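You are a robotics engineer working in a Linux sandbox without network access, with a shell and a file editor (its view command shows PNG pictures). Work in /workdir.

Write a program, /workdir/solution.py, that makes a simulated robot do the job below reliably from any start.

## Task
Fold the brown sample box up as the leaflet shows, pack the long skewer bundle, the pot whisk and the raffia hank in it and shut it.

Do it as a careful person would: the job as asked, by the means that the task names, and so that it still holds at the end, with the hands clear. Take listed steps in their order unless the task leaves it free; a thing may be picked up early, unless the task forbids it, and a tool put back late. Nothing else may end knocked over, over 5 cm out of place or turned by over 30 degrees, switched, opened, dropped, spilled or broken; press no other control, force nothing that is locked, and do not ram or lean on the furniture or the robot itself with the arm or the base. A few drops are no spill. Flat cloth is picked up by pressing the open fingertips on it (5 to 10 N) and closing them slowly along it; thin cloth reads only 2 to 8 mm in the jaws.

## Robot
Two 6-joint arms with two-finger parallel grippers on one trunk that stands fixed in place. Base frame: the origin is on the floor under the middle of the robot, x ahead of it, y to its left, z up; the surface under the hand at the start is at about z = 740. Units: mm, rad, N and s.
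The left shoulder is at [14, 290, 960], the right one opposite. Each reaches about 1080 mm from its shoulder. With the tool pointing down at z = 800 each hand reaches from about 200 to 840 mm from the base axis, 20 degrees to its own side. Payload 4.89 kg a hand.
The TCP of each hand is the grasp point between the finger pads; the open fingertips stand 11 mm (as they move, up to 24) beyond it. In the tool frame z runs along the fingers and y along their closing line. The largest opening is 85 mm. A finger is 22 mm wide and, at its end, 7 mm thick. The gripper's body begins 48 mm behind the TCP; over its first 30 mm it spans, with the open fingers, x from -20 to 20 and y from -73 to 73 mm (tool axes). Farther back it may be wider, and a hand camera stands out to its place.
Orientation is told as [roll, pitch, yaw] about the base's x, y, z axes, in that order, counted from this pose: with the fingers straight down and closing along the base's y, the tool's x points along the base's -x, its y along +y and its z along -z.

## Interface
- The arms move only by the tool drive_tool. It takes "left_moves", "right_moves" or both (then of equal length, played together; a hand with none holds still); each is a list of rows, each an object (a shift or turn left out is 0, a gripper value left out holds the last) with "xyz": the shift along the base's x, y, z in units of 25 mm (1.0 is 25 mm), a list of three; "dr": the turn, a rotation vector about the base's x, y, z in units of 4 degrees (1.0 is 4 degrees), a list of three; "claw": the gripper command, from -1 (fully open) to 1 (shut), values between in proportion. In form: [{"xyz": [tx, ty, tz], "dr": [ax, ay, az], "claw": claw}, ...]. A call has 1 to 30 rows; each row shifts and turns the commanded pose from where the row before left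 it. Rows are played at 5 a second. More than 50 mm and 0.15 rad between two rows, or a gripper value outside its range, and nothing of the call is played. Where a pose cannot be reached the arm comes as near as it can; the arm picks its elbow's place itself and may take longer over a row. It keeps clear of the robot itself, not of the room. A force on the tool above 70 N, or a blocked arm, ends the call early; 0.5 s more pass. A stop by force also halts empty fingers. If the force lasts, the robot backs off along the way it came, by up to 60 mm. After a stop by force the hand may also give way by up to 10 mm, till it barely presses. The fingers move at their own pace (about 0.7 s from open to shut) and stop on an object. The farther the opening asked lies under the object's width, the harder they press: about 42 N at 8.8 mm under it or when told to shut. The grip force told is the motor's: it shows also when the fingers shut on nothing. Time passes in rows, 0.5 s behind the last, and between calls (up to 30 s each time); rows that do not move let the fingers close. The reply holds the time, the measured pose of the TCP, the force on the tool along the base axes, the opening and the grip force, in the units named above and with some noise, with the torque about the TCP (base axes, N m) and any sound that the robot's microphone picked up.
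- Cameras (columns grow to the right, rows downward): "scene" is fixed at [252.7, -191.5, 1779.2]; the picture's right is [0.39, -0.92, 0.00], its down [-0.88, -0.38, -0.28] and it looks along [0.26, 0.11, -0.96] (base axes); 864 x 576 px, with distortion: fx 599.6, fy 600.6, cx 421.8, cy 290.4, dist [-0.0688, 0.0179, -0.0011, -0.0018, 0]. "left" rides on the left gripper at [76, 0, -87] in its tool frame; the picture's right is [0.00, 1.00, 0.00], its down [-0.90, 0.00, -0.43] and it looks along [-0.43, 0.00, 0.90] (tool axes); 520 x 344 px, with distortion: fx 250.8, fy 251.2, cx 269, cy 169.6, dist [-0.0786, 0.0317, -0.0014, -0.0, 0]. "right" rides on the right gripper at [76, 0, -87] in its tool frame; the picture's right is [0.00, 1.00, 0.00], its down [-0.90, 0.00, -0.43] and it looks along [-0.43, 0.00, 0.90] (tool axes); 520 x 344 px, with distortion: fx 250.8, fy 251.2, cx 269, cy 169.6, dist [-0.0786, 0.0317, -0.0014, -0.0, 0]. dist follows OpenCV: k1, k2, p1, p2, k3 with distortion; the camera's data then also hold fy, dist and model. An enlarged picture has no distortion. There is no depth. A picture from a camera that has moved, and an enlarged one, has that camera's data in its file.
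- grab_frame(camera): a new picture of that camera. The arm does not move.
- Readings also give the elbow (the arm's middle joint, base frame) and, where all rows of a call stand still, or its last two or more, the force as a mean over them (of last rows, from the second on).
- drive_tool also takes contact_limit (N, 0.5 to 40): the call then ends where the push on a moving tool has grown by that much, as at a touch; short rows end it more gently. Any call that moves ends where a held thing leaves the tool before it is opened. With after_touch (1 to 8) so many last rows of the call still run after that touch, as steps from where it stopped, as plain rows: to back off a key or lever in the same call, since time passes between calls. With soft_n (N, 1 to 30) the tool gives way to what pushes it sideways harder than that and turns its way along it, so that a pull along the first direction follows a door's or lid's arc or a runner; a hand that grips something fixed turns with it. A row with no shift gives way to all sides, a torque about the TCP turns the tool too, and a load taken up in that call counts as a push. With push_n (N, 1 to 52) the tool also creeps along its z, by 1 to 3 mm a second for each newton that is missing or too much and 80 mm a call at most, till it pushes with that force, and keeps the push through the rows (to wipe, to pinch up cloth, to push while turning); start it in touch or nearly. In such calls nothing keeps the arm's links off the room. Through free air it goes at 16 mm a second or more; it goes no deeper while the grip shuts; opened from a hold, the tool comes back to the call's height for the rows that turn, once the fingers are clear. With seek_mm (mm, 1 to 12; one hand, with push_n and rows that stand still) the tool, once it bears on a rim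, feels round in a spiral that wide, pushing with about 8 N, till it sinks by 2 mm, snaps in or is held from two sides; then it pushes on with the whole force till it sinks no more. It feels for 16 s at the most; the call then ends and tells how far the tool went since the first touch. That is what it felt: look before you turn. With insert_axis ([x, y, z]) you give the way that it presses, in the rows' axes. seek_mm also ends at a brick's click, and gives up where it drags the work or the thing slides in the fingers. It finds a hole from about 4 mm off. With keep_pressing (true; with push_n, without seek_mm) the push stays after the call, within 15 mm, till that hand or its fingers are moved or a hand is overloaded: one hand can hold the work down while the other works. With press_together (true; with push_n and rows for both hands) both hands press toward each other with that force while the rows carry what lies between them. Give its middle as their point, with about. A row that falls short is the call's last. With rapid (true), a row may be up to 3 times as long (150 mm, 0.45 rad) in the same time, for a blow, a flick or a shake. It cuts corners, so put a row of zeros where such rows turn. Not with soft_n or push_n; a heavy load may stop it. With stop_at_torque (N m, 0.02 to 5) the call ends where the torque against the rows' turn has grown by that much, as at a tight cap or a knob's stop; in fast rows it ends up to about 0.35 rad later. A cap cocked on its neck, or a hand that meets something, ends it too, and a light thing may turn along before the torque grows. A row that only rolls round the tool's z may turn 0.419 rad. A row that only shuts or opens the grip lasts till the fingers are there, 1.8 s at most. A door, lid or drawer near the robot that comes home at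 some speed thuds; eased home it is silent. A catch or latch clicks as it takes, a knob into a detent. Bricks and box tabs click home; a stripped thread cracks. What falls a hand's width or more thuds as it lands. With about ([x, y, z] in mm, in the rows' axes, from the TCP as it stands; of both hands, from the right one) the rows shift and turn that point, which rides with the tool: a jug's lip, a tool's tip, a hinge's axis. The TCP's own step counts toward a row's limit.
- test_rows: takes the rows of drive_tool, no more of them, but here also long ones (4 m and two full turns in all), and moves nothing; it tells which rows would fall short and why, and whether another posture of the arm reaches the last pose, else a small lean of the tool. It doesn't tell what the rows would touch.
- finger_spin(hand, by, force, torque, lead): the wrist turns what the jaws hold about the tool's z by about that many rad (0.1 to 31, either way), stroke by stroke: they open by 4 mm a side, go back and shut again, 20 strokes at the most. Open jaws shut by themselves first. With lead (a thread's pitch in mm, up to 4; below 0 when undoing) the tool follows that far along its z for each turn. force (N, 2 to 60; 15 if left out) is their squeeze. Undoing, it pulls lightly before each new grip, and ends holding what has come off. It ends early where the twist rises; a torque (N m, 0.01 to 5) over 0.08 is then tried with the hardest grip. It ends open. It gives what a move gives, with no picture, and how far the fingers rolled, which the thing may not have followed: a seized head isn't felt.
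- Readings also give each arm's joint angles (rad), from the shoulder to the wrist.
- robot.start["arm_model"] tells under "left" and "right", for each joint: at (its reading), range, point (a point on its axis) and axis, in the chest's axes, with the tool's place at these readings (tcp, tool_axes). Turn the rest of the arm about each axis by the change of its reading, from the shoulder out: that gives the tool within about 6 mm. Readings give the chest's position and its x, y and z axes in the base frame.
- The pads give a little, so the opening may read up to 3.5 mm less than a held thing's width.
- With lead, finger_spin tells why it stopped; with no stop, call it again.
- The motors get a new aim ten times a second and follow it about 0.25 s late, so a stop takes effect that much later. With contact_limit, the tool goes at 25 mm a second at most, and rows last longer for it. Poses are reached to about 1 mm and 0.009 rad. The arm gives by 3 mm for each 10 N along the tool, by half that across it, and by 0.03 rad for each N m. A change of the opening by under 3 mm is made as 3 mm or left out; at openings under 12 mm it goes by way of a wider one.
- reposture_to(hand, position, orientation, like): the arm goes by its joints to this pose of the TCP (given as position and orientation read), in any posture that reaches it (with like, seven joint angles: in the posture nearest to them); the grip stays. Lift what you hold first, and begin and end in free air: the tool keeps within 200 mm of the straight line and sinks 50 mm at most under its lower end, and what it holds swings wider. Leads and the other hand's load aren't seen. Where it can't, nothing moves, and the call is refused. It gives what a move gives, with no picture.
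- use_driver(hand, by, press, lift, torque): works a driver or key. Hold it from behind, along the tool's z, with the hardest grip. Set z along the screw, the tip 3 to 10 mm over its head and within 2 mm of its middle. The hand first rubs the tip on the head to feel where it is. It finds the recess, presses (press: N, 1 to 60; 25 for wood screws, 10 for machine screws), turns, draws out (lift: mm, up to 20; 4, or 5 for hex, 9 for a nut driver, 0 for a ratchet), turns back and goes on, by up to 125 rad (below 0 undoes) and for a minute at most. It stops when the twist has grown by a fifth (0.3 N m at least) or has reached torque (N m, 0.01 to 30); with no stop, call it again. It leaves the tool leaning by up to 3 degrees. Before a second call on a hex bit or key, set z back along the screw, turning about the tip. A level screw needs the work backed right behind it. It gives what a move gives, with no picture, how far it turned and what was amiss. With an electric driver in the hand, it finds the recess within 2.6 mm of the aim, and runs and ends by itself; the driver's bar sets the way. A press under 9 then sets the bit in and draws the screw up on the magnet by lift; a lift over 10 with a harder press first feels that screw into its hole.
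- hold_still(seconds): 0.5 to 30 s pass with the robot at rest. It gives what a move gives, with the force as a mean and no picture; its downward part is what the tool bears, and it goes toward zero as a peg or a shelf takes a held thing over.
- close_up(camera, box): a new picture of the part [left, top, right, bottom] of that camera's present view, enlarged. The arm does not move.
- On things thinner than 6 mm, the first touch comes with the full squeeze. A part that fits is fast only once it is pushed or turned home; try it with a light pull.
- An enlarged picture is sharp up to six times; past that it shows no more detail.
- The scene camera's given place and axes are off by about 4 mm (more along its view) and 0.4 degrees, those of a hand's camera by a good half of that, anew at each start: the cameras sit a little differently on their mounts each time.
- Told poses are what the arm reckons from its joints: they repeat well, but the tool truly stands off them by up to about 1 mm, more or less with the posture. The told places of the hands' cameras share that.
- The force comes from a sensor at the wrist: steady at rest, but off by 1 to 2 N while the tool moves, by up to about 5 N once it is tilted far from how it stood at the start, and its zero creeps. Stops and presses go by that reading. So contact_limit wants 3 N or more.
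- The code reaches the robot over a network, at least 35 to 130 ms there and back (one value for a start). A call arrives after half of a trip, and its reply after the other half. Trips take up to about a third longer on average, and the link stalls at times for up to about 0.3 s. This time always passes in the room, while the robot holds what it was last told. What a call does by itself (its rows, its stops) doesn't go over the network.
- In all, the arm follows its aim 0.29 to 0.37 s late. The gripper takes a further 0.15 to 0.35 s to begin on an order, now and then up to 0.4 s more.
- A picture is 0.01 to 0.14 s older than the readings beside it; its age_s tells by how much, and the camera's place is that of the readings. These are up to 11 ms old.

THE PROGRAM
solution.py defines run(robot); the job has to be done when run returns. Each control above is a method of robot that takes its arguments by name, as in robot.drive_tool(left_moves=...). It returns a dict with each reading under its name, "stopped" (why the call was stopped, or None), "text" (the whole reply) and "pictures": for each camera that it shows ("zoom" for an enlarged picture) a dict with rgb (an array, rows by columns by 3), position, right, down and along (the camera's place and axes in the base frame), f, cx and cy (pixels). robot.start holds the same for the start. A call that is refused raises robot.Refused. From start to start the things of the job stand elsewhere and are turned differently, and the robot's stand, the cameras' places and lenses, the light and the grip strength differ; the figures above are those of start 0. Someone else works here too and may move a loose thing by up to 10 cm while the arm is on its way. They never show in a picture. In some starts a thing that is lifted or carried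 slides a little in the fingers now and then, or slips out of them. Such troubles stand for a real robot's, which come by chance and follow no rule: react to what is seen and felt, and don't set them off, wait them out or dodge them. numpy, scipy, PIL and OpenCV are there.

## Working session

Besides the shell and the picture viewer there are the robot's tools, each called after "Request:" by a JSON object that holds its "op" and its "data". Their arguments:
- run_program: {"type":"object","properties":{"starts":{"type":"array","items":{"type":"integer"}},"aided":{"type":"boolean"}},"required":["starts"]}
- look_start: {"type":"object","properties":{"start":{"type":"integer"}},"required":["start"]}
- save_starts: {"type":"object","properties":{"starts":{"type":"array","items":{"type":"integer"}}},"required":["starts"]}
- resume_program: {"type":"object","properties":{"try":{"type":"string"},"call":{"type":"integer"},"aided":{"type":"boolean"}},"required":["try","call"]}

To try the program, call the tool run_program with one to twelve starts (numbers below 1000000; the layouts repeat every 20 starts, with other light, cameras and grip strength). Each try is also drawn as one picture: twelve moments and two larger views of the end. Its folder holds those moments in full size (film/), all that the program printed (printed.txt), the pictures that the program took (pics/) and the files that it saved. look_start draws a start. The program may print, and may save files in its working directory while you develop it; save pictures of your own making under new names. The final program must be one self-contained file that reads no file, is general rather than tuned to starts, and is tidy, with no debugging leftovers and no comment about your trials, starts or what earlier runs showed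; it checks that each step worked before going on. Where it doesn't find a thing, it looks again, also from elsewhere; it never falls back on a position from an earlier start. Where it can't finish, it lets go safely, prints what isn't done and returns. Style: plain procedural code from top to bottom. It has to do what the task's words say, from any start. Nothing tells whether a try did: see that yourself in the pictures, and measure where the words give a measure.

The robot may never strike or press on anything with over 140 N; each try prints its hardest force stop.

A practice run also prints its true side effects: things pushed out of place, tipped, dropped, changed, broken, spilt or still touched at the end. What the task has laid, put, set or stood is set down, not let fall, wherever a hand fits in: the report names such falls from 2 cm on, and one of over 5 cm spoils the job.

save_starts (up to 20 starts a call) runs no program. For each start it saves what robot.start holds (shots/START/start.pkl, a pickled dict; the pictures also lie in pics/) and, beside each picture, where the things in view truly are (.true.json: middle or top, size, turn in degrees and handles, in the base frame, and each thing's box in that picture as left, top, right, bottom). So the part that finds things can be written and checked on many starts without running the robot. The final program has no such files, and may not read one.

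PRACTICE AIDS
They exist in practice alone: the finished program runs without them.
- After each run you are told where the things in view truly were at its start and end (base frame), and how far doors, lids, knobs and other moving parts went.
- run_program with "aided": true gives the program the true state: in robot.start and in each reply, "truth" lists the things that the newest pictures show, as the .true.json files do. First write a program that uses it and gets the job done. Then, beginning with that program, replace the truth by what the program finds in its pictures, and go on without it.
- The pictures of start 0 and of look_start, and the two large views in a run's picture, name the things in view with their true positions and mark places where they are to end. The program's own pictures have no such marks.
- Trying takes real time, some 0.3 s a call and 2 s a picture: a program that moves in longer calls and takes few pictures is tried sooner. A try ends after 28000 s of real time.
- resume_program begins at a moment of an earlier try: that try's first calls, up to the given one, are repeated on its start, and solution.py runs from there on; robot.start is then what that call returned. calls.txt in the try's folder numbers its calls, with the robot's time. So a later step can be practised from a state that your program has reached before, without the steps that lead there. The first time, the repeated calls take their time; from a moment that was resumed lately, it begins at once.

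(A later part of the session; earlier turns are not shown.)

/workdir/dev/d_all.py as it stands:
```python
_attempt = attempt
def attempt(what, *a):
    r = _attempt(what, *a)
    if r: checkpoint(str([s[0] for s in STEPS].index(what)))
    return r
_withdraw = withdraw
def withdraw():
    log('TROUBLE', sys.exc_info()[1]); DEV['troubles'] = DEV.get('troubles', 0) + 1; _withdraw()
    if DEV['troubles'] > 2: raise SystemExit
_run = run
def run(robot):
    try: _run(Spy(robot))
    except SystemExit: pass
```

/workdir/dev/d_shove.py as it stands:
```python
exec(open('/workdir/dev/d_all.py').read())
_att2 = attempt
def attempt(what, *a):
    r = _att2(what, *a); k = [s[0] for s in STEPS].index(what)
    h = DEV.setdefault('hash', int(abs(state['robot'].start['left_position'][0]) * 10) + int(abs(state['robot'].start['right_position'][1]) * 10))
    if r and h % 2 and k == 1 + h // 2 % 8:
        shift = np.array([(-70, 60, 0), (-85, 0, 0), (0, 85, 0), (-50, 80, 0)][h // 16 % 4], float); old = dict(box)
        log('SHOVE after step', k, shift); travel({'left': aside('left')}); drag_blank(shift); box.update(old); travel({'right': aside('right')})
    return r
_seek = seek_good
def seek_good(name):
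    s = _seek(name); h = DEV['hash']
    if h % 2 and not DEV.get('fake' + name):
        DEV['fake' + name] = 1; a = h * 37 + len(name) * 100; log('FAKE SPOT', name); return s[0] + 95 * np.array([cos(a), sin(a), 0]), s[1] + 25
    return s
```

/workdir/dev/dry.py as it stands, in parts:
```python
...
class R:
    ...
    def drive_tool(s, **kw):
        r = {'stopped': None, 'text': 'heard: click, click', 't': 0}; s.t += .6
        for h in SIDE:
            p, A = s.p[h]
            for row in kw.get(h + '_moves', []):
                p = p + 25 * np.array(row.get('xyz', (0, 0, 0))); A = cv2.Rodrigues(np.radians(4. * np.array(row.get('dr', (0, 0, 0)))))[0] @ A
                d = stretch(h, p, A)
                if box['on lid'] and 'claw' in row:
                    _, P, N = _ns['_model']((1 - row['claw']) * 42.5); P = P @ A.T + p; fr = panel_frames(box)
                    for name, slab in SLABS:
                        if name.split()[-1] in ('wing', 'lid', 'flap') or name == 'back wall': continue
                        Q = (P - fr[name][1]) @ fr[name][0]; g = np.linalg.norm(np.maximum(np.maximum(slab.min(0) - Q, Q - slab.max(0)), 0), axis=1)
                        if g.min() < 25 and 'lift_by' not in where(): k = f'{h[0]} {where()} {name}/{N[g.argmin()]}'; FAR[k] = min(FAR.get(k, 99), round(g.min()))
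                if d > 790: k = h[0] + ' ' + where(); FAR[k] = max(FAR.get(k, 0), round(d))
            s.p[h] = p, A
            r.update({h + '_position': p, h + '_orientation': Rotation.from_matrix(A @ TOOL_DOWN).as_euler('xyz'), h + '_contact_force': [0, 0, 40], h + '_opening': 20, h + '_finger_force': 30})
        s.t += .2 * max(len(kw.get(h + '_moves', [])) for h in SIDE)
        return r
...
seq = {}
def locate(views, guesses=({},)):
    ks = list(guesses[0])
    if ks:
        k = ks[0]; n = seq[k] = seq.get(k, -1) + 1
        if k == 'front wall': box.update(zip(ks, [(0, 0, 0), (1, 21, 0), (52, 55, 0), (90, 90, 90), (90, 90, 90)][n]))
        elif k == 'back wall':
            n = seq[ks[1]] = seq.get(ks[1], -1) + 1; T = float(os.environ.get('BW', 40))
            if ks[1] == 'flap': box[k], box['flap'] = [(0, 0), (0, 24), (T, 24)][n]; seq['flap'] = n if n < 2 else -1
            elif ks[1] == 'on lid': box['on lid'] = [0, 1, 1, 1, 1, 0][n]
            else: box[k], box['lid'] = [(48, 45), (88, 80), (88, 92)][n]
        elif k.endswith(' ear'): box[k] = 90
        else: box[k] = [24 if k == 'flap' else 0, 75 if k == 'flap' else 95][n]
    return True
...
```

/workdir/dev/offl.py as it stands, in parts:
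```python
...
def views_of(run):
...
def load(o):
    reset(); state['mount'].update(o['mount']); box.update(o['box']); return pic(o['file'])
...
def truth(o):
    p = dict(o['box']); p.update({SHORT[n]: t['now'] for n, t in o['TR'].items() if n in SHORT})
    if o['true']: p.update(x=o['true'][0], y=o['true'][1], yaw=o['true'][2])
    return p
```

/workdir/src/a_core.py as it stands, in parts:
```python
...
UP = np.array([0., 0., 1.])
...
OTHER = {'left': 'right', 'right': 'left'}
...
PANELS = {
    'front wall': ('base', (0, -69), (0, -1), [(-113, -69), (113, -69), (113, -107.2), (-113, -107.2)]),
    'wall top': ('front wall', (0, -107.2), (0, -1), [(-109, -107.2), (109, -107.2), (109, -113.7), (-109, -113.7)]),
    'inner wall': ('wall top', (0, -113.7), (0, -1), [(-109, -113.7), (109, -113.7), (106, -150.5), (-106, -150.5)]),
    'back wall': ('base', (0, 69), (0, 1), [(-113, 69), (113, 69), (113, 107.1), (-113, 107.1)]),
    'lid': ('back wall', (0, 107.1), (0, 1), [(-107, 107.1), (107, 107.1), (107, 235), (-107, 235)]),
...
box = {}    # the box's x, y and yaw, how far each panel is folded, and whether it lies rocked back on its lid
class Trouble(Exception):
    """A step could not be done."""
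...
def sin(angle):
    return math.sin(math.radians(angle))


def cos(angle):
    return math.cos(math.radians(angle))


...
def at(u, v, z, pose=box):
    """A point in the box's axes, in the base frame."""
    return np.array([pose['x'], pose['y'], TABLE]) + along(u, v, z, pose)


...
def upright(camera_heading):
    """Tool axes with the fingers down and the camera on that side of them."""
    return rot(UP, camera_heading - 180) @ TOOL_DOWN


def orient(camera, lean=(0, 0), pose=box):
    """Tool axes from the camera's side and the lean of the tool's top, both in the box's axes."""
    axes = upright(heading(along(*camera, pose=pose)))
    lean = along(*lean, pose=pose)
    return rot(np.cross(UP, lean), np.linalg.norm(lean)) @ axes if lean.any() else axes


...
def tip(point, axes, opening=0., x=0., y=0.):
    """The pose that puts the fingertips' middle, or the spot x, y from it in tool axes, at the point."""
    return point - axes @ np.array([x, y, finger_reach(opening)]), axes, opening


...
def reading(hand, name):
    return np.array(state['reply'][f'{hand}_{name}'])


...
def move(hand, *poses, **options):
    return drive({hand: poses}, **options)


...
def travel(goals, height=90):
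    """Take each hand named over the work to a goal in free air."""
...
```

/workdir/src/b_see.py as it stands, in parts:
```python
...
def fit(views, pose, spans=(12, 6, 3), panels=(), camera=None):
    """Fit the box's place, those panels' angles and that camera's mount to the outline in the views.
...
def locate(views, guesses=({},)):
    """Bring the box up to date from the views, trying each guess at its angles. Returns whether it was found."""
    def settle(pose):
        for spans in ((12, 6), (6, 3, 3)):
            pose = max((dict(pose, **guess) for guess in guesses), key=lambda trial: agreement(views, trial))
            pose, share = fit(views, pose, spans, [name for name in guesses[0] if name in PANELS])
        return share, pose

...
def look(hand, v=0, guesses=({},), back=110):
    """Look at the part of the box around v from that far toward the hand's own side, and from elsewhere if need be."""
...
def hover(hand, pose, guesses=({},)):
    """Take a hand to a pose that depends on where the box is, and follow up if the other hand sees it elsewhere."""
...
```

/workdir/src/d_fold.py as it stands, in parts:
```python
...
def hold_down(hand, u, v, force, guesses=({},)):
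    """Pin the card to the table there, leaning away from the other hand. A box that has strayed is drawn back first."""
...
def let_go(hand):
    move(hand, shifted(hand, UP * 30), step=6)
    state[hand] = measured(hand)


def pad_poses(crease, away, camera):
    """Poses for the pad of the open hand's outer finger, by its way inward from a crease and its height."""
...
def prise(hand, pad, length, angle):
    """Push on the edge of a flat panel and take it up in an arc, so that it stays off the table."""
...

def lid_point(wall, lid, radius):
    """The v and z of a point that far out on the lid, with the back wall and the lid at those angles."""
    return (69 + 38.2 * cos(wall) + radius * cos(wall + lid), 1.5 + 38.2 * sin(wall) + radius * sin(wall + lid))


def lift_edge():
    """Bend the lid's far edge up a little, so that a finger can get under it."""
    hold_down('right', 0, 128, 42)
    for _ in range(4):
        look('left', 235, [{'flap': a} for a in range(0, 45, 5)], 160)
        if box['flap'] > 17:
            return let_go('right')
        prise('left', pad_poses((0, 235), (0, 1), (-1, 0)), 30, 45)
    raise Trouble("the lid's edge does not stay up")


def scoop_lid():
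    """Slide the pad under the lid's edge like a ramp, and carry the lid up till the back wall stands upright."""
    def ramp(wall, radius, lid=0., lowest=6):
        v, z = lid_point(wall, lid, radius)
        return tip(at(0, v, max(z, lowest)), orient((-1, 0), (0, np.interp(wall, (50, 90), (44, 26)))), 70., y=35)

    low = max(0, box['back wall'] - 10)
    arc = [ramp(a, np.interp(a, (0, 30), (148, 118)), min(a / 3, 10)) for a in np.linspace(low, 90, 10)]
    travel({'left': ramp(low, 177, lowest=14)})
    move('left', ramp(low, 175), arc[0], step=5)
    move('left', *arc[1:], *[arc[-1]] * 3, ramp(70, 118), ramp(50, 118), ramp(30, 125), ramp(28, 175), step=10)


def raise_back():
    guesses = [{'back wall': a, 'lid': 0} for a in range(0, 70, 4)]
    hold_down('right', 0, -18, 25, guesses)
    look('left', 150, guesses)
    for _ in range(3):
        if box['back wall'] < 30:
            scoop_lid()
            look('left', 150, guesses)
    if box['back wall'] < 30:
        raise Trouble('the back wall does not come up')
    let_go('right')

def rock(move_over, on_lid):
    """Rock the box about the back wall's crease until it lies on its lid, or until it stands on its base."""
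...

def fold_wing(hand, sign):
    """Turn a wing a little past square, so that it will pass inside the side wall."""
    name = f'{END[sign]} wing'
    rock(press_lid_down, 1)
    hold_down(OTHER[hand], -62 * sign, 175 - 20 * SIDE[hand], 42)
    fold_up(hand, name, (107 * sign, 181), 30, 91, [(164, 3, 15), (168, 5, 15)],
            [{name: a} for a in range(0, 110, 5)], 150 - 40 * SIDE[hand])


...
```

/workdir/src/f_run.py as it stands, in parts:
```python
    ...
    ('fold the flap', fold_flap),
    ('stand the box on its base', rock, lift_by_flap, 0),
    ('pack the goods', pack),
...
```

```bash
cd /workdir && cut -c1-200 runs/058_start140/log.txt
```

```text
resumed
[164] hover:448 L(-10.9,319.4,280.7) F(-0,-1,-0) w85.0 R(-0.1,128.0,54.7) F(-1,-0,1) w0.0/30N |d 1.6,0.0,-0.0 NS=89 FS=92 NBE=93 FBE=91 FW=89 WT=92 IW=87
  [165] LOCATE True 1.00 at 491.5,154.8,-0.8 err -1.9,0.6,0.0 
[166] hold_down:632 R(0.2,128.2,8.5) F(-2,-0,1) w0.0/27N |d 1.9,-0.6,-0.0 
[167] keep_pressing:614 R(0.1,128.1,7.5) F(-8,-10,42) w0.0/27N |d 1.9,-0.6,-0.0 
[168] look:432 L(-1.0,318.7,281.9) F(-1,-0,-0) w85.0 |d 1.9,-0.6,-0.0 
  [169] LOCATE True 1.00 at 491.5,154.7,-0.8 err -1.9,0.5,0.0 FLA=3(0)
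[170] prise:658 L(-1.4,236.5,11.8) F(-1,-0,-0) w70.3 |d 1.9,-0.5,-0.0 
[171] prise:660 L(0.1,226.4,3.9) F(-2,23,-0) w73.8/12N |d 1.9,-0.5,-0.0 FLA=2
[172] prise:663 L(-0.0,216.6,26.0) F(-3,13,5) w72.8/8N |d 1.9,-0.5,-0.0 FLA=49
[173] prise:664 L(-0.1,237.1,9.6) F(-1,-0,-0) w70.3 |d 1.9,-0.5,-0.0 FLA=22
[174] look:432 L(-0.1,319.4,282.5) F(-1,-1,-1) w85.0 |d 1.9,-0.3,-0.0 
  [175] LOCATE True 1.00 at 491.7,154.6,-0.8 err -1.7,0.2,0.0 FLA=22(22)
[176] let_go:639 R(-1.7,129.0,15.4) F(-2,-1,-1) w0.0/30N |d 1.5,-0.4,-0.1 
== checkpoint 6 call 176 t=450.8
[177] hover:448 L(-10.4,320.8,280.4) F(-1,-0,-0) w85.0 R(-0.4,-18.4,55.5) F(-1,-0,0) w0.0/30N |d 1.5,-0.4,-0.1 
  [178] LOCATE True 1.00 at 491.5,154.5,-0.8 err -1.7,0.3,0.1 
[179] hold_down:632 R(0.2,-18.3,8.5) F(-1,-0,0) w0.0/30N |d 1.7,-0.3,-0.1 
[180] keep_pressing:614 R(0.1,-18.0,7.6) F(-4,-3,27) w0.0/27N |d 1.7,-0.3,-0.1 
[181] look:432 L(-0.7,184.2,282.2) F(-0,-0,-0) w85.0 |d 1.7,-0.3,-0.1 
  [182] LOCATE True 1.00 at 491.5,154.3,-0.8 err -1.7,0.1,0.1 BW=-0(0) LID=1(0)
[183] scoop_lid:854 L(-0.8,259.6,38.7) F(-2,-0,-2) w70.3 |d 1.7,-0.1,-0.1 
[184] scoop_lid:855 L(-0.4,230.5,30.5) F(-2,1,-2) w70.3 |d 1.7,-0.1,-0.1 
[185] scoop_lid:856 L(-0.2,16.8,171.8) F(-2,1,-1) w70.3 |d 1.9,-0.1,-0.1 BW=90 LID=11
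[186] scoop_lid:856 L(-0.3,232.6,126.8) F(-1,-1,-2) w70.3 |d 1.9,-0.1,-0.1 BW=39
[187] look:432 L(-1.1,182.9,282.3) F(-1,-0,-0) w85.0 |d 1.9,0.1,-0.1 
  [188] LOCATE True 1.00 at 491.7,153.9,-0.8 err -1.7,-0.5,0.1 BW=39(39) LID=1(1)
[189] let_go:639 R(-1.3,-18.0,26.7) F(-1,-0,-1) w0.0/30N |d 1.3,0.3,-0.1 
== checkpoint 7 call 189 t=488.3
[190] look:432 L(-0.3,223.7,282.1) F(-1,-0,0) w85.0 |d 1.3,0.3,-0.1 
  [191] LOCATE True 1.00 at 491.3,153.9,-0.8 err -1.7,-0.3,0.1 BW=39(39) OL=0
[192] hover:448 L(-0.3,138.3,100.3) F(-1,-1,1) w0.0/30N R(-10.3,-220.5,280.1) F(-0,-0,0) w85.0 |d 1.7,0.3,-0.1 
  [193] LOCATE True 1.00 at 492.0,154.2,-0.8 err -1.0,0.0,0.1 
[194] press_lid_down:888 L(-0.7,186.2,5.1) F(-1,-0,-0) w0.0/30N |d 1.2,13.4,-0.1 tilt35 BW=36
[195] press_lid_down:889 L(-1.2,137.7,100.6) F(-1,-0,-0) w0.0/30N |d 1.2,13.6,-0.1 tilt36 
[196] look:432 L(-1.4,223.3,282.1) F(-0,-0,-0) w85.0 |d 1.2,13.6,-0.1 tilt36 
  [197] LOCATE True 1.00 at 491.5,155.3,-0.8 err -1.7,-12.5,0.1 BW=34(36) OL=1
[198] hover:448 L(-10.7,319.4,279.3) F(-1,-0,-0) w85.0 R(-62.7,155.8,51.7) F(-1,-0,0) w0.0/29N |d 1.7,12.5,-0.1 tilt36 
  [199] LOCATE True 1.00 at 490.8,156.2,-1.0 err -2.4,-11.6,-0.0 
[200] hold_down:632 R(-62.2,155.5,5.0) F(-1,-1,1) w0.0/29N |d 2.4,11.6,0.0 tilt36 
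[201] keep_pressing:614 R(-62.1,155.7,3.4) F(-7,-9,42) w0.0/29N |d 2.4,11.8,0.1 tilt36 
[202] look:432 L(-0.9,214.1,281.6) F(-1,-0,0) w85.0 |d 2.4,11.8,0.1 tilt36 
  [203] LOCATE True 1.00 at 491.3,155.2,-0.9 err -1.9,-12.8,-0.1 FWG=-1(0)
[204] prise:658 L(108.6,180.3,11.0) F(-1,-0,0) w70.3 |d 1.9,12.8,0.1 tilt36 
[205] prise:660 L(99.9,181.0,5.5) F(23,-1,0) w73.8/13N |d 2.1,13.0,0.1 tilt36 FWG=5
[206] prise:663 L(89.5,180.9,26.3) F(10,2,6) w72.4/8N |d 2.1,13.2,0.0 tilt36 FWG=52
[207] prise:664 L(108.4,179.1,8.6) F(-1,-1,0) w70.3 |d 2.1,13.2,0.0 tilt36 FWG=23
[208] fold_over:675 L(75.1,179.9,24.0) F(4,-1,-3) w70.7 |d 2.1,13.2,0.0 tilt36 FWG=86
[209] fold_over:678 L(69.5,179.5,9.2) F(1,0,4) w30.1 |d 2.1,13.4,0.0 tilt36 FWG=167
[210] fold_over:678 L(69.5,179.5,9.1) F(1,1,4) w30.1 |d 2.1,13.4,0.0 tilt36 
[211] fold_over:680 L(114.8,179.6,45.9) F(-1,-1,0) w29.7 |d 2.1,13.4,0.0 tilt36 FWG=96
[212] look:432 L(-1.1,213.5,280.9) F(-0,-0,-0) w85.0 |d 2.1,13.4,0.0 tilt36 
  [213] LOCATE True 1.00 at 491.2,155.8,-0.8 err -2.2,-12.8,0.1 FWG=98(96)
[214] let_go:639 R(-63.5,156.0,10.8) F(-1,-0,-1) w0.0/29N |d 2.2,12.4,0.0 tilt36 
== checkpoint 8 call 214 t=552.4
[215] look:432 L(-0.9,222.1,280.9) F(-1,-0,0) w85.0 |d 2.2,12.4,0.0 tilt36 
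  [216] LOCATE True 1.00 at 490.9,155.9,-0.8 err -2.5,-12.3,-0.0 BW=35(36) OL=1
[217] hover:448 L(60.6,193.5,54.3) F(-1,-0,-1) w0.0/30N R(-10.5,-219.8,280.4) F(-1,-0,0) w85.0 |d 2.5,12.3,0.0 tilt36 
  [218] LOCATE True 0.99 at 492.5,157.2,-0.6 err -0.9,-11.0,0.2 
[219] hold_down:632 L(61.2,194.2,8.2) F(-1,-0,-1) w0.0/27N |d 0.9,11.0,-0.2 tilt36  // stopped in row 10 (left hand): the force on the tool changed by as much as was asked; the 
[220] keep_pressing:614 L(60.9,194.3,7.4) F(-4,-5,42) w0.0/27N |d 0.9,11.2,-0.3 tilt36 
[221] look:432 R(0.4,67.5,282.1) F(-0,-0,0) w85.0 |d 0.9,11.2,-0.3 tilt36 
  [222] LOCATE True 1.00 at 492.5,156.5,-0.6 err -0.9,-11.9,0.3 NW=-3(0)
[223] prise:658 R(-109.0,182.0,10.9) F(0,-0,1) w70.3 |d 0.9,11.9,-0.3 tilt36 
[224] prise:660 R(-99.2,182.1,2.9) F(-16,-4,6) w72.8/9N |d 0.9,11.9,-0.3 tilt36 
[225] prise:663 R(-86.3,182.0,27.1) F(-13,-4,9) w72.8/9N |d 0.9,12.1,-0.3 tilt36 NW=54
[226] prise:664 R(-109.1,181.5,8.5) F(-0,-1,1) w70.3 |d 0.9,12.3,-0.2 tilt36 NW=25
[227] fold_over:675 R(-76.0,181.8,22.7) F(-4,-0,-2) w70.7 |d 0.9,12.3,-0.2 tilt36 NW=80
[228] fold_over:678 R(-69.0,182.2,10.0) F(0,-1,5) w30.4 |d 0.9,12.3,-0.2 tilt36 NW=164
[229] fold_over:678 R(-69.0,182.2,9.9) F(0,-1,5) w30.4 |d 0.9,12.3,-0.2 tilt36 
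[230] fold_over:680 R(-116.3,182.0,46.0) F(-0,-1,0) w30.4 |d 0.9,12.5,-0.2 tilt36 NW=94
[231] look:432 R(-0.7,67.8,281.8) F(-0,-0,0) w85.0 |d 1.1,12.5,-0.2 tilt36 
  [232] LOCATE True 0.99 at 492.9,156.8,-0.6 err -0.7,-12.2,0.2 NW=95(94)
[233] let_go:639 L(58.8,194.5,22.1) F(-1,-0,-2) w0.0/30N |d 0.5,12.0,-0.2 tilt36 
== checkpoint 9 call 233 t=602.5
[234] look:432 L(0.2,224.0,282.0) F(-1,-0,-0) w85.0 |d 0.5,12.0,-0.2 tilt36 
  [235] LOCATE True 1.00 at 491.4,155.7,-0.7 err -2.0,-13.1,0.0 BW=34(36) OL=1
[236] hover:448 L(-9.8,319.6,279.6) F(-1,-0,-0) w85.0 R(-38.7,144.9,52.0) F(-1,-0,1) w0.0/27N |d 2.0,13.1,-0.0 tilt36 
  [237] LOCATE True 1.00 at 491.6,157.0,-0.8 err -1.8,-11.8,-0.1 
[238] hold_down:632 R(-38.8,144.1,5.1) F(-1,-0,1) w0.0/27N |d 1.8,11.8,0.1 tilt36 
[239] keep_pressing:614 R(-38.8,144.3,3.4) F(-4,-11,42) w0.0/26N |d 1.8,12.0,0.1 tilt36 
[240] look:432 L(-0.3,221.8,282.0) F(-0,0,0) w85.0 |d 1.8,12.0,0.1 tilt36 
  [241] LOCATE True 1.00 at 492.4,156.9,-0.5 err -1.0,-12.1,0.2 FLA=1(22)
[242] prise:658 L(14.2,237.7,10.5) F(-1,-0,-0) w69.3 |d 1.0,12.1,-0.2 tilt36 
[243] prise:660 L(14.4,224.6,3.5) F(-1,13,5) w71.8/8N |d 1.0,12.1,-0.2 tilt36 
[244] prise:663 L(14.5,209.1,21.1) F(-1,5,-2) w69.6 |d 1.0,12.1,-0.2 tilt36 FLA=70
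[245] prise:664 L(14.4,238.2,8.7) F(-1,-0,-0) w69.3 |d 1.0,12.1,-0.2 tilt36 FLA=33
[246] fold_over:675 L(14.5,203.8,22.4) F(-1,5,-4) w69.6 |d 1.0,12.1,-0.2 tilt36 FLA=81
[247] fold_over:678 L(14.8,204.6,19.7) F(-0,2,3) w30.8 |d 1.0,12.1,-0.2 tilt36 FLA=131
[248] fold_over:680 L(14.4,244.1,45.7) F(-1,-0,-1) w30.4 |d 1.0,12.1,-0.2 tilt36 FLA=73
[249] look:432 L(0.1,222.7,280.8) F(-1,-0,-0) w85.0 |d 1.0,12.1,-0.2 tilt36 
  [250] LOCATE True 1.00 at 492.1,158.0,-0.6 err -1.3,-11.0,0.1 FLA=76(73)
[251] let_go:639 R(-40.3,143.1,11.0) F(-1,-0,0) w0.0/27N |d 1.3,11.0,-0.1 tilt36 
== checkpoint 10 call 251 t=654.8
[252] look:432 L(0.5,225.0,280.9) F(-1,-0,-0) w85.0 |d 1.3,11.0,-0.1 tilt36 
  [253] LOCATE True 1.00 at 491.2,158.6,-0.9 err -2.2,-10.4,-0.1 BW=33(36) OL=1
[254] hover:448 L(-0.5,246.6,44.8) F(-1,-0,-1) w30.1 R(-10.9,-220.1,280.9) F(0,-0,1) w85.0 |d 2.2,10.4,0.1 tilt36 
  [255] LOCATE True 0.91 at 491.8,162.0,-0.7 err -1.6,-7.0,0.0 
[256] lift_by_flap:901 L(0.0,239.9,12.7) F(-1,0,1) w2.8/32N |d 0.4,15.2,-0.3 tilt35 FLA=76
[257] lift_by_flap:904 L(-0.5,202.0,108.3) F(-0,-0,0) w2.8/32N |d 0.4,1.0,-0.3 FLA=72
[258] lift_by_flap:905 L(0.2,188.1,144.0) F(-1,-0,0) w30.1 |d 0.4,1.0,-0.3 
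[259] look:432 L(-0.7,226.2,281.2) F(-1,-0,-0) w84.7 |d 0.3,1.0,-0.2 
  [260] LOCATE True 1.00 at 490.6,162.9,-0.9 err -1.5,-0.1,0.0 BW=34(35) OL=0
== checkpoint 11 call 260 t=680.5
```

```bash
cd /workdir && cat > dev/t_rock.py <<'EOF'
exec(open('/workdir/dev/offl.py').read())
G = [{'back wall': wall, 'on lid': side} for wall in range(24, 52, 4) for side in (0, 1)]
for run in sys.argv[1:]:
  for o in views_of(run):
    if not o['true'] or 'back wall' not in o['TR'] or o['TR']['back wall']['now'] < 25 or o['TR']['back wall']['now'] > 50: continue
    v = load(o); t = truth(o); t['on lid'] = int(o['true'][3] > 10); hinge = np.array(o['TR']['back wall']['pivot'][:2])
    txt = f"{o['n']} {o['camera']} {o['where']} on lid {t['on lid']} BW {t['back wall']:.0f}: "
    start = dict(t, x=o['box']['x'], y=o['box']['y'], **{'back wall': o['box']['back wall'] or 36})
    for panels in ([], ['back wall']):
        p, share = fit([v], start, (12, 6, 3, 3), panels); txt += f" | err {(at(0, 69, 0, p)[:2] - hinge).round(1)} BW {p['back wall']:.0f} sh {share:.2f}"
    wrong = dict(start, **{'on lid': 1 - t['on lid']}); p, share = fit([v], wrong, (12, 6, 6, 3, 3)); txt += f" | wrong posture sh {share:.2f}"
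    box.update(wrong); ok = locate([v]); txt += f' locate {ok}'
    box.update(wrong); ok = locate([v], G); txt += f" with guesses {ok} {box['on lid']} {(at(0, 69, 0)[:2] - hinge).round(1)}"
    print(txt)
EOF
python3 dev/t_rock.py 058_start140
```

```text
188 left look:433 on lid 0 BW 39:  | err [-1.3 -0.7] BW -0 sh 0.47 | err [-1.  -0.7] BW 3 sh 0.47 | wrong posture sh 0.47 locate False with guesses True 0 [-1.  -0.7]
191 left look:433 on lid 0 BW 39:  | err [-1.3 -0.4] BW 39 sh 1.00 | err [-1.2  0.4] BW 39 sh 1.00 | wrong posture sh 0.15 locate False with guesses True 0 [-1.2  0.4]
193 right watch:440 on lid 0 BW 39:  | err [-0.5  0.2] BW 39 sh 1.00 | err [-0.6  0.2] BW 39 sh 1.00 | wrong posture sh 0.07 locate False with guesses True 0 [-0.5  0.2]
197 left look:433 on lid 1 BW 36:  | err [-1. -0.] BW 39 sh 1.00 | err [-1.   0.1] BW 34 sh 1.00 | wrong posture sh 0.09 locate False with guesses True 1 [-1.   0.1]
199 left watch:440 on lid 1 BW 36:  | err [-1.4  0.5] BW 34 sh 1.00 | err [-1.4  0.5] BW 35 sh 1.00 | wrong posture sh 0.23 locate False with guesses True 1 [-1.4  0.5]
203 left look:433 on lid 1 BW 36:  | err [-1.  0.] BW 34 sh 1.00 | err [-1.2  0. ] BW 35 sh 1.00 | wrong posture sh 0.17 locate False with guesses True 1 [-1.2  0. ]
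213 left look:433 on lid 1 BW 36:  | err [-1.4 -0.4] BW 34 sh 1.00 | err [-1.6 -0.4] BW 35 sh 1.00 | wrong posture sh 0.26 locate False with guesses True 1 [-1.5 -0.4]
216 left look:433 on lid 1 BW 36:  | err [-1.5 -0.3] BW 34 sh 1.00 | err [-1.7 -0.3] BW 35 sh 1.00 | wrong posture sh 0.26 locate False with guesses True 1 [-1.7 -0.3]
218 right watch:440 on lid 1 BW 36:  | err [-1.   1.3] BW 35 sh 0.99 | err [-0.8 -0.2] BW 35 sh 0.99 | wrong posture sh 0.10 locate False with guesses True 1 [-0.8 -0.2]
222 right look:433 on lid 1 BW 36:  | err [-0.4  0.5] BW 35 sh 0.99 | err [-0.4  0. ] BW 35 sh 0.99 | wrong posture sh 0.14 locate False with guesses True 1 [-0.4  0. ]
232 right look:433 on lid 1 BW 36:  | err [0.1 0.8] BW 35 sh 0.99 | err [0.1 0.4] BW 35 sh 0.99 | wrong posture sh 0.38 locate False with guesses True 1 [0.1 0.4]
235 left look:433 on lid 1 BW 36:  | err [-1.2 -0.1] BW 35 sh 1.00 | err [-1.2 -0.1] BW 34 sh 1.00 | wrong posture sh 0.08 locate False with guesses True 1 [-1.2 -0.2]
237 left watch:440 on lid 1 BW 36:  | err [-0.9  0. ] BW 34 sh 1.00 | err [-0.9  0.1] BW 35 sh 1.00 | wrong posture sh 0.24 locate False with guesses True 1 [-0.9  0.1]
241 left look:433 on lid 1 BW 36:  | err [-1.1  0.8] BW 34 sh 1.00 | err [-1.1  0.8] BW 34 sh 1.00 | wrong posture sh 0.31 locate False with guesses True 1 [-1.1  0.8]
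250 left look:433 on lid 1 BW 36:  | err [-1.2  0.9] BW 34 sh 1.00 | err [-1.2  0.9] BW 34 sh 1.00 | wrong posture sh 0.05 locate False with guesses True 1 [-1.2  0.9]
253 left look:433 on lid 1 BW 36:  | err [-1.3  0.3] BW 34 sh 1.00 | err [-1.3  0.3] BW 34 sh 1.00 | wrong posture sh 0.21 locate False with guesses True 1 [-1.3  0.3]
255 right watch:440 on lid 1 BW 36:  | err [-1.4  6. ] BW 33 sh 0.95 | err [-0.9 -1. ] BW 36 sh 0.98 | wrong posture sh 0.44 locate False with guesses True 1 [-0.9 -1. ]
260 left look:433 on lid 0 BW 35:  | err [-1.3 -4.5] BW 33 sh 1.00 | err [-1.1  0.2] BW 35 sh 1.00 | wrong posture sh 0.15 locate False with guesses True 0 [-1.1  0.2]
```

View /workdir/runs/058_start140/film.png

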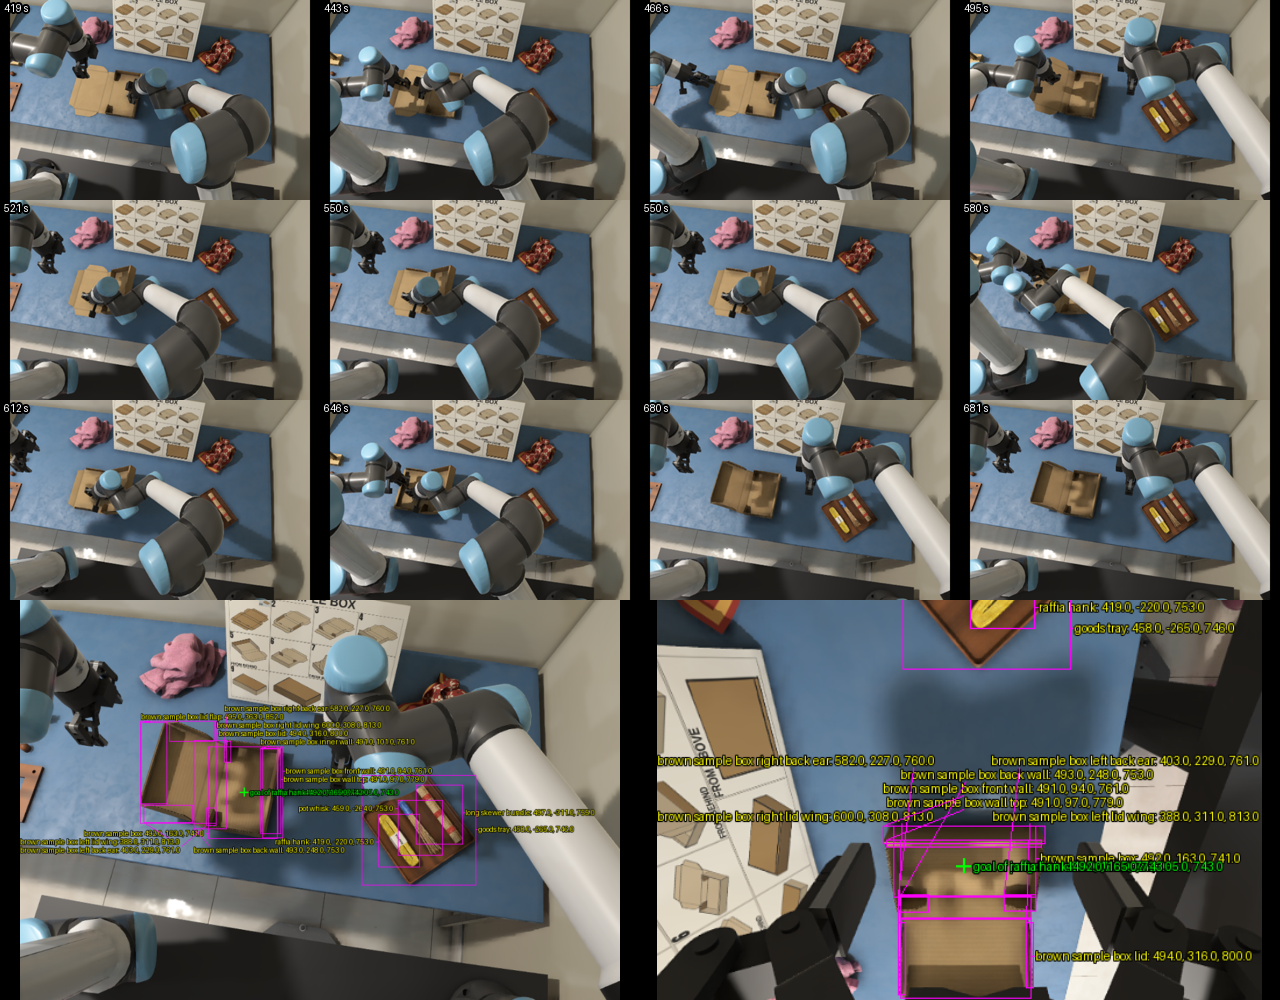

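```bash
cd /workdir && cat > dev/t_bw.py <<'EOF'
exec(open('/workdir/dev/offl.py').read())
E = []
for run in sys.argv[1:]:
  for o in views_of(run):
    if not o['true'] or not o['where'].startswith('watch') or 'back wall' not in o['TR'] or o['box']['back wall'] < 20: continue
    v = load(o); start = dict(box); row = []
    if np.hypot(o['true'][0] - box['x'], o['true'][1] - box['y']) > 10: continue
    for panels in ([], ['back wall']):
        p, share = fit([v], start, (12, 6, 6, 3, 3), panels); row += [p['x'] - o['true'][0], p['y'] - o['true'][1], p['back wall'] - o['TR']['back wall']['now'], share]
    E.append(row)
E = np.array(E); print(len(E)); print('mean', E.mean(0)); print('std', E.std(0)); print('max', np.abs(E).max(0)); print('min', E.min(0))
EOF
python3 dev/t_bw.py 054_start123 054_start126 054_start131 054_start135 054_start136 054_start137 054_start139 054_start140
```

```text
0
mean nan
std nan/workdir/dev/t_bw.py:11: RuntimeWarning: Mean of empty slice.
  E = np.array(E); print(len(E)); print('mean', E.mean(0)); print('std', E.std(0)); print('max', np.abs(E).max(0)); print('min', E.min(0))
numpy/_core/_methods.py:144: RuntimeWarning: invalid value encountered in scalar divide
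  ret = ret.dtype.type(ret / rcount)
numpy/_core/_methods.py:222: RuntimeWarning: Degrees of freedom <= 0 for slice
  ret = _var(a, axis=axis, dtype=dtype, out=out, ddof=ddof,
numpy/_core/_methods.py:180: RuntimeWarning: invalid value encountered in divide
  arrmean = um.true_divide(arrmean, div, out=arrmean,
numpy/_core/_methods.py:214: RuntimeWarning: invalid value encountered in scalar divide
  ret = ret.dtype.type(ret / rcount)
Traceback (most recent call last):
  File "/workdir/dev/t_bw.py", line 11, in <module>
    E = np.array(E); print(len(E)); print('mean', E.mean(0)); print('std', E.std(0)); print('max', np.abs(E).max(0)); print('min', E.min(0))
                                                                                                   ~~~~~~~~~~~~~^^^
ValueError: zero-size array to reduction operation maximum which has no identity
```

```bash
cd /workdir && sed -i "s/not o\['where'\].startswith('watch')/not o['where'].startswith(('watch', 'hover', 'put_in')) or o['camera'] != 'left'/" dev/t_bw.py && python3 dev/t_bw.py 054_start123 054_start126 054_start131 054_start135 054_start136 054_start137 054_start139 054_start140
```

```text
80
mean [-1.19  0.84 -1.01  0.98 -1.34 -2.8  -2.19  0.99]
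std [0.79 0.88 0.98 0.06 0.79 4.27 1.45 0.03]
max [ 2.19  2.63  2.81  1.    2.55 22.5   7.43  1.  ]
min [ -2.19  -2.22  -2.81   0.76  -2.55 -22.5   -7.43   0.84]
```

```bash
cd /workdir && python3 - <<'EOF'
def sub(p, old, new):
    s = open(p).read(); assert s.count(old) == 1, (p, old, s.count(old)); open(p, 'w').write(s.replace(old, new))
def between(p, a, b):
    s = open(p).read(); return s[s.index(a):s.index(b)]
A, B, C, D, E, F = ['src/' + n + '.py' for n in ('a_core', 'b_see', 'c_stage', 'd_fold', 'e_pack', 'f_run')]
sub(B, '''            pose, share = fit(views, pose, spans, [name for name in guesses[0] if name in PANELS])
''', '''            free = [name for name in PANELS if name in guesses[0] or (name == 'back wall' and pose['on lid'])]
            pose, share = fit(views, pose, spans, free)
''')
sub(D, between(D, "def lid_point(", "def fold_wing("), '''def lid_point(wall, lid, radius):
    """The v and z of a point that far out on the lid, with the back wall and the lid at those angles."""
    return (69 + 38.2 * cos(wall) + radius * cos(wall + lid), 1.5 + 38.2 * sin(wall) + radius * sin(wall + lid))


def lift_edge():
    """Bend the lid's far edge up a little, so that a finger can get under it."""
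    hold_down('right', 0, 128, 42)
    for _ in range(4):
        look('left', 235, [{'flap': a} for a in range(0, 45, 5)], 160)
        if box['flap'] > 17:
            return let_go('right')
        prise('left', pad_poses((0, 235), (0, 1), (-1, 0)), 30, 45)
    raise Trouble("the lid's edge does not stay up")


def scoop_lid():
    """Slide the pad under the lid's edge like a ramp, and carry the lid up till the back wall stands upright."""
    def ramp(wall, radius, lid=0., lowest=6):
        v, z = lid_point(wall, lid, radius)
        return tip(at(0, v, max(z, lowest)), orient((-1, 0), (0, np.interp(wall, (50, 90), (44, 26)))), 70., y=35)

    low = max(0, box['back wall'] - 10)
    arc = [ramp(a, np.interp(a, (0, 30), (148, 118)), min(a / 3, 10)) for a in np.linspace(low, 90, 10)]
    travel({'left': ramp(low, 177, lowest=14)})
    move('left', ramp(low, 175), arc[0], step=5)
    move('left', *arc[1:], *[arc[-1]] * 8, ramp(70, 118), ramp(50, 118), ramp(30, 125), ramp(28, 175), step=10)


def raise_back():
    """Fold the back wall upright. It springs half way back until the shut lid holds it."""
    guesses = [{'back wall': a, 'lid': 0} for a in range(0, 70, 4)]
    hold_down('right', 0, -18, 25, guesses)
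    for _ in range(4):
        look('left', 150, guesses)
        if box['back wall'] > 34:
            return let_go('right')
        scoop_lid()
    raise Trouble('the back wall does not come up')


POSTURES = [{'back wall': wall, 'on lid': side} for wall in range(26, 54, 4) for side in (0, 1)]


def lay_on_lid():
    """Press the lid down to the table. The box rocks back with it and stays so, its back wall still folded."""
    def pose(wall):
        return tip(at(0, *lid_point(wall, 0, 80)) + UP * 3, orient((-1, 0)))

    for _ in range(4):
        look('left', 100, POSTURES, 200)
        if box['on lid']:
            return
        hover('left', lambda: pose(box['back wall'] + 15), POSTURES)
        move('left', *[pose(a) for a in np.linspace(box['back wall'] + 5, 0, 6)], step=5, contact_limit=8)
        move('left', *[pose(a) for a in np.linspace(10, box['back wall'] + 15, 4)], step=12)
    raise Trouble('the lid does not lie down')


''')
sub(D, '''    rock(press_lid_down, 1)
    hold_down(OTHER''', '''    lay_on_lid()
    hold_down(OTHER''')
sub(D, '''    rock(press_lid_down, 1)
''', '''    lay_on_lid()
''')
s = open(D).read() + '''def stand_up():
    """Lift the lid by its flap till the box stands on its base again."""
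    def grip(wall, beyond, opening):
        v, z = lid_point(wall, 0, 128)
        slope = wall + min(box['flap'], 80)
        axes = orient((-1, 0), (0, 90 - slope + wall / 8))
        return tip(at(0, v + beyond * cos(slope), z + beyond * sin(slope)), axes, opening)

    for _ in range(4):
        look('left', 100, POSTURES, 200)
        if not box['on lid']:
            return
        hover('left', lambda: grip(0, 45, 30.), POSTURES)
        move('left', grip(0, 12, 30.), *[grip(0, 12, 0.)] * 6, step=8)
        top = box['back wall'] + 2 if reading('left', 'opening') > 1.5 else 0
        move('left', *[grip(a, 12, 0.) for a in np.linspace(0, top, 6)], step=8)
        move('left', grip(top, 12, 30.), grip(top, 14, 30.), grip(top, 50, 30.), step=8)
    raise Trouble('the box does not stand up')


'''
open(D, 'w').write(s)
sub(F, "rock, lift_by_flap, 0)", "stand_up)")
sub('dev/dry.py', "if ks[1] == 'flap': box[k], box['flap'] = [(0, 0), (0, 24), (T, 24)][n]; seq['flap'] = n if n < 2 else -1\n            elif", "if")
sub('dev/dry.py', "[(48, 45), (88, 80), (88, 92)][n]", "[(0, 0), (T, 0), (48, 45), (88, 80), (88, 92)][n]")
sub('dev/dry.py', "[24 if k == 'flap' else 0, 75 if k == 'flap' else 95][n]", "([0, 24, 24, 75] if k == 'flap' else [0, 95])[n]")
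sub('dev/dry.py', "'lift_by' not in", "'stand_up' not in")
sub('dev/d_shove.py', "k == 1 + h // 2 % 8", "k == 5 + h // 2 % 6")
EOF
python3 dev/dry.py; BW=45 python3 dev/dry.py 470 215;  python3 dev/dry.py 525 130; cat dev/rep.py
```

```text
fold the far wing {'r hold_down<fold_wing near back ear/coup': 11, 'r let_go<fold_up<fold_wing near back ear/coup': 17}
fold the flap {'r hold_down<fold_flap near back ear/foll': 19, 'r hold_down<fold_flap near back ear/coup': 13, 'r hold_down<fold_flap base/coup': 22, 'r let_go<fold_up<fold_flap near back ear/foll': 16}
time 666 (reach limit 817)
fold the far wing {'r hold_down<fold_wing near back ear/foll': 25, 'r hold_down<fold_wing near back ear/coup': 12, 'r let_go<fold_up<fold_wing near back ear/coup': 17}
fold the flap {'r hold_down<fold_flap near back ear/foll': 19, 'r hold_down<fold_flap base/coup': 18, 'r hold_down<fold_flap near back ear/coup': 13, 'r let_go<fold_up<fold_flap base/coup': 22, 'r let_go<fold_up<fold_flap near back ear/foll': 16}
time 669 (reach limit 817)
fold the far wing {'r hold_down<fold_wing near back ear/coup': 11, 'r let_go<fold_up<fold_wing near back ear/coup': 17}
fold the flap {'r hold_down<fold_flap near back ear/foll': 19, 'r hold_down<fold_flap near back ear/coup': 13, 'r hold_down<fold_flap base/coup': 22, 'r let_go<fold_up<fold_flap near back ear/foll': 16}
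time 666 (reach limit 817)
"""rep.py run_prefix: one compact line per start"""
import sys, glob, re
for d in sorted(glob.glob(f'/workdir/runs/{sys.argv[1]}_*')):
    L = open(d + '/log.txt').read().splitlines(); T = '\n'.join(L); n = lambda p: len(re.findall(p, T))
    cp = re.findall(r'checkpoint (\d+) call (\d+)', T); loc = re.findall(r'LOCATE True \S+ at (\S+) err (\S+)', T)
    err = max((max(abs(float(x)) for x in e.split(',')[:2]) for _, e in loc), default=0)
    rest = lambda k: ','.join(m for m in re.findall(r'LOCATE.* ' + k + r'=\S+?\((\d+)\)', T) if int(m) > 5)
    print(d[-9:], 'cp', cp[-1] if cp else '', 'box', loc[-1][0], f'maxerr {err:.0f}', 'drag', n(r'drag_blank.*\n(?!.*drag_blank)'), 'cage', n('CAGE'), 'stops', n('passed its limit'), 'notloc', n('LOCATE False'),
          'sides', rest('FS'), rest('NS'), 'tucks', n(r'tuck_front.*\n(?!.*tuck_front)'), 'press', n(r'press_front.*\n(?!.*press_front)'), 'wings', rest('FWG'), rest('NW'), 'flap', rest('FLA'), 'picks', n(r'pick:.*\n(?!.*(pick:|SPOT))'), 'lid', rest('LID'), 'miss', n('MISSED'))
    for l in L:
        if 'TROUBLE' in l or 'SHOVE' in l or 'out of reach' in l or 'hands gap' in l: print('     ', l[:60], '...', l[-110:] if len(l) > 170 else l[60:])
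```

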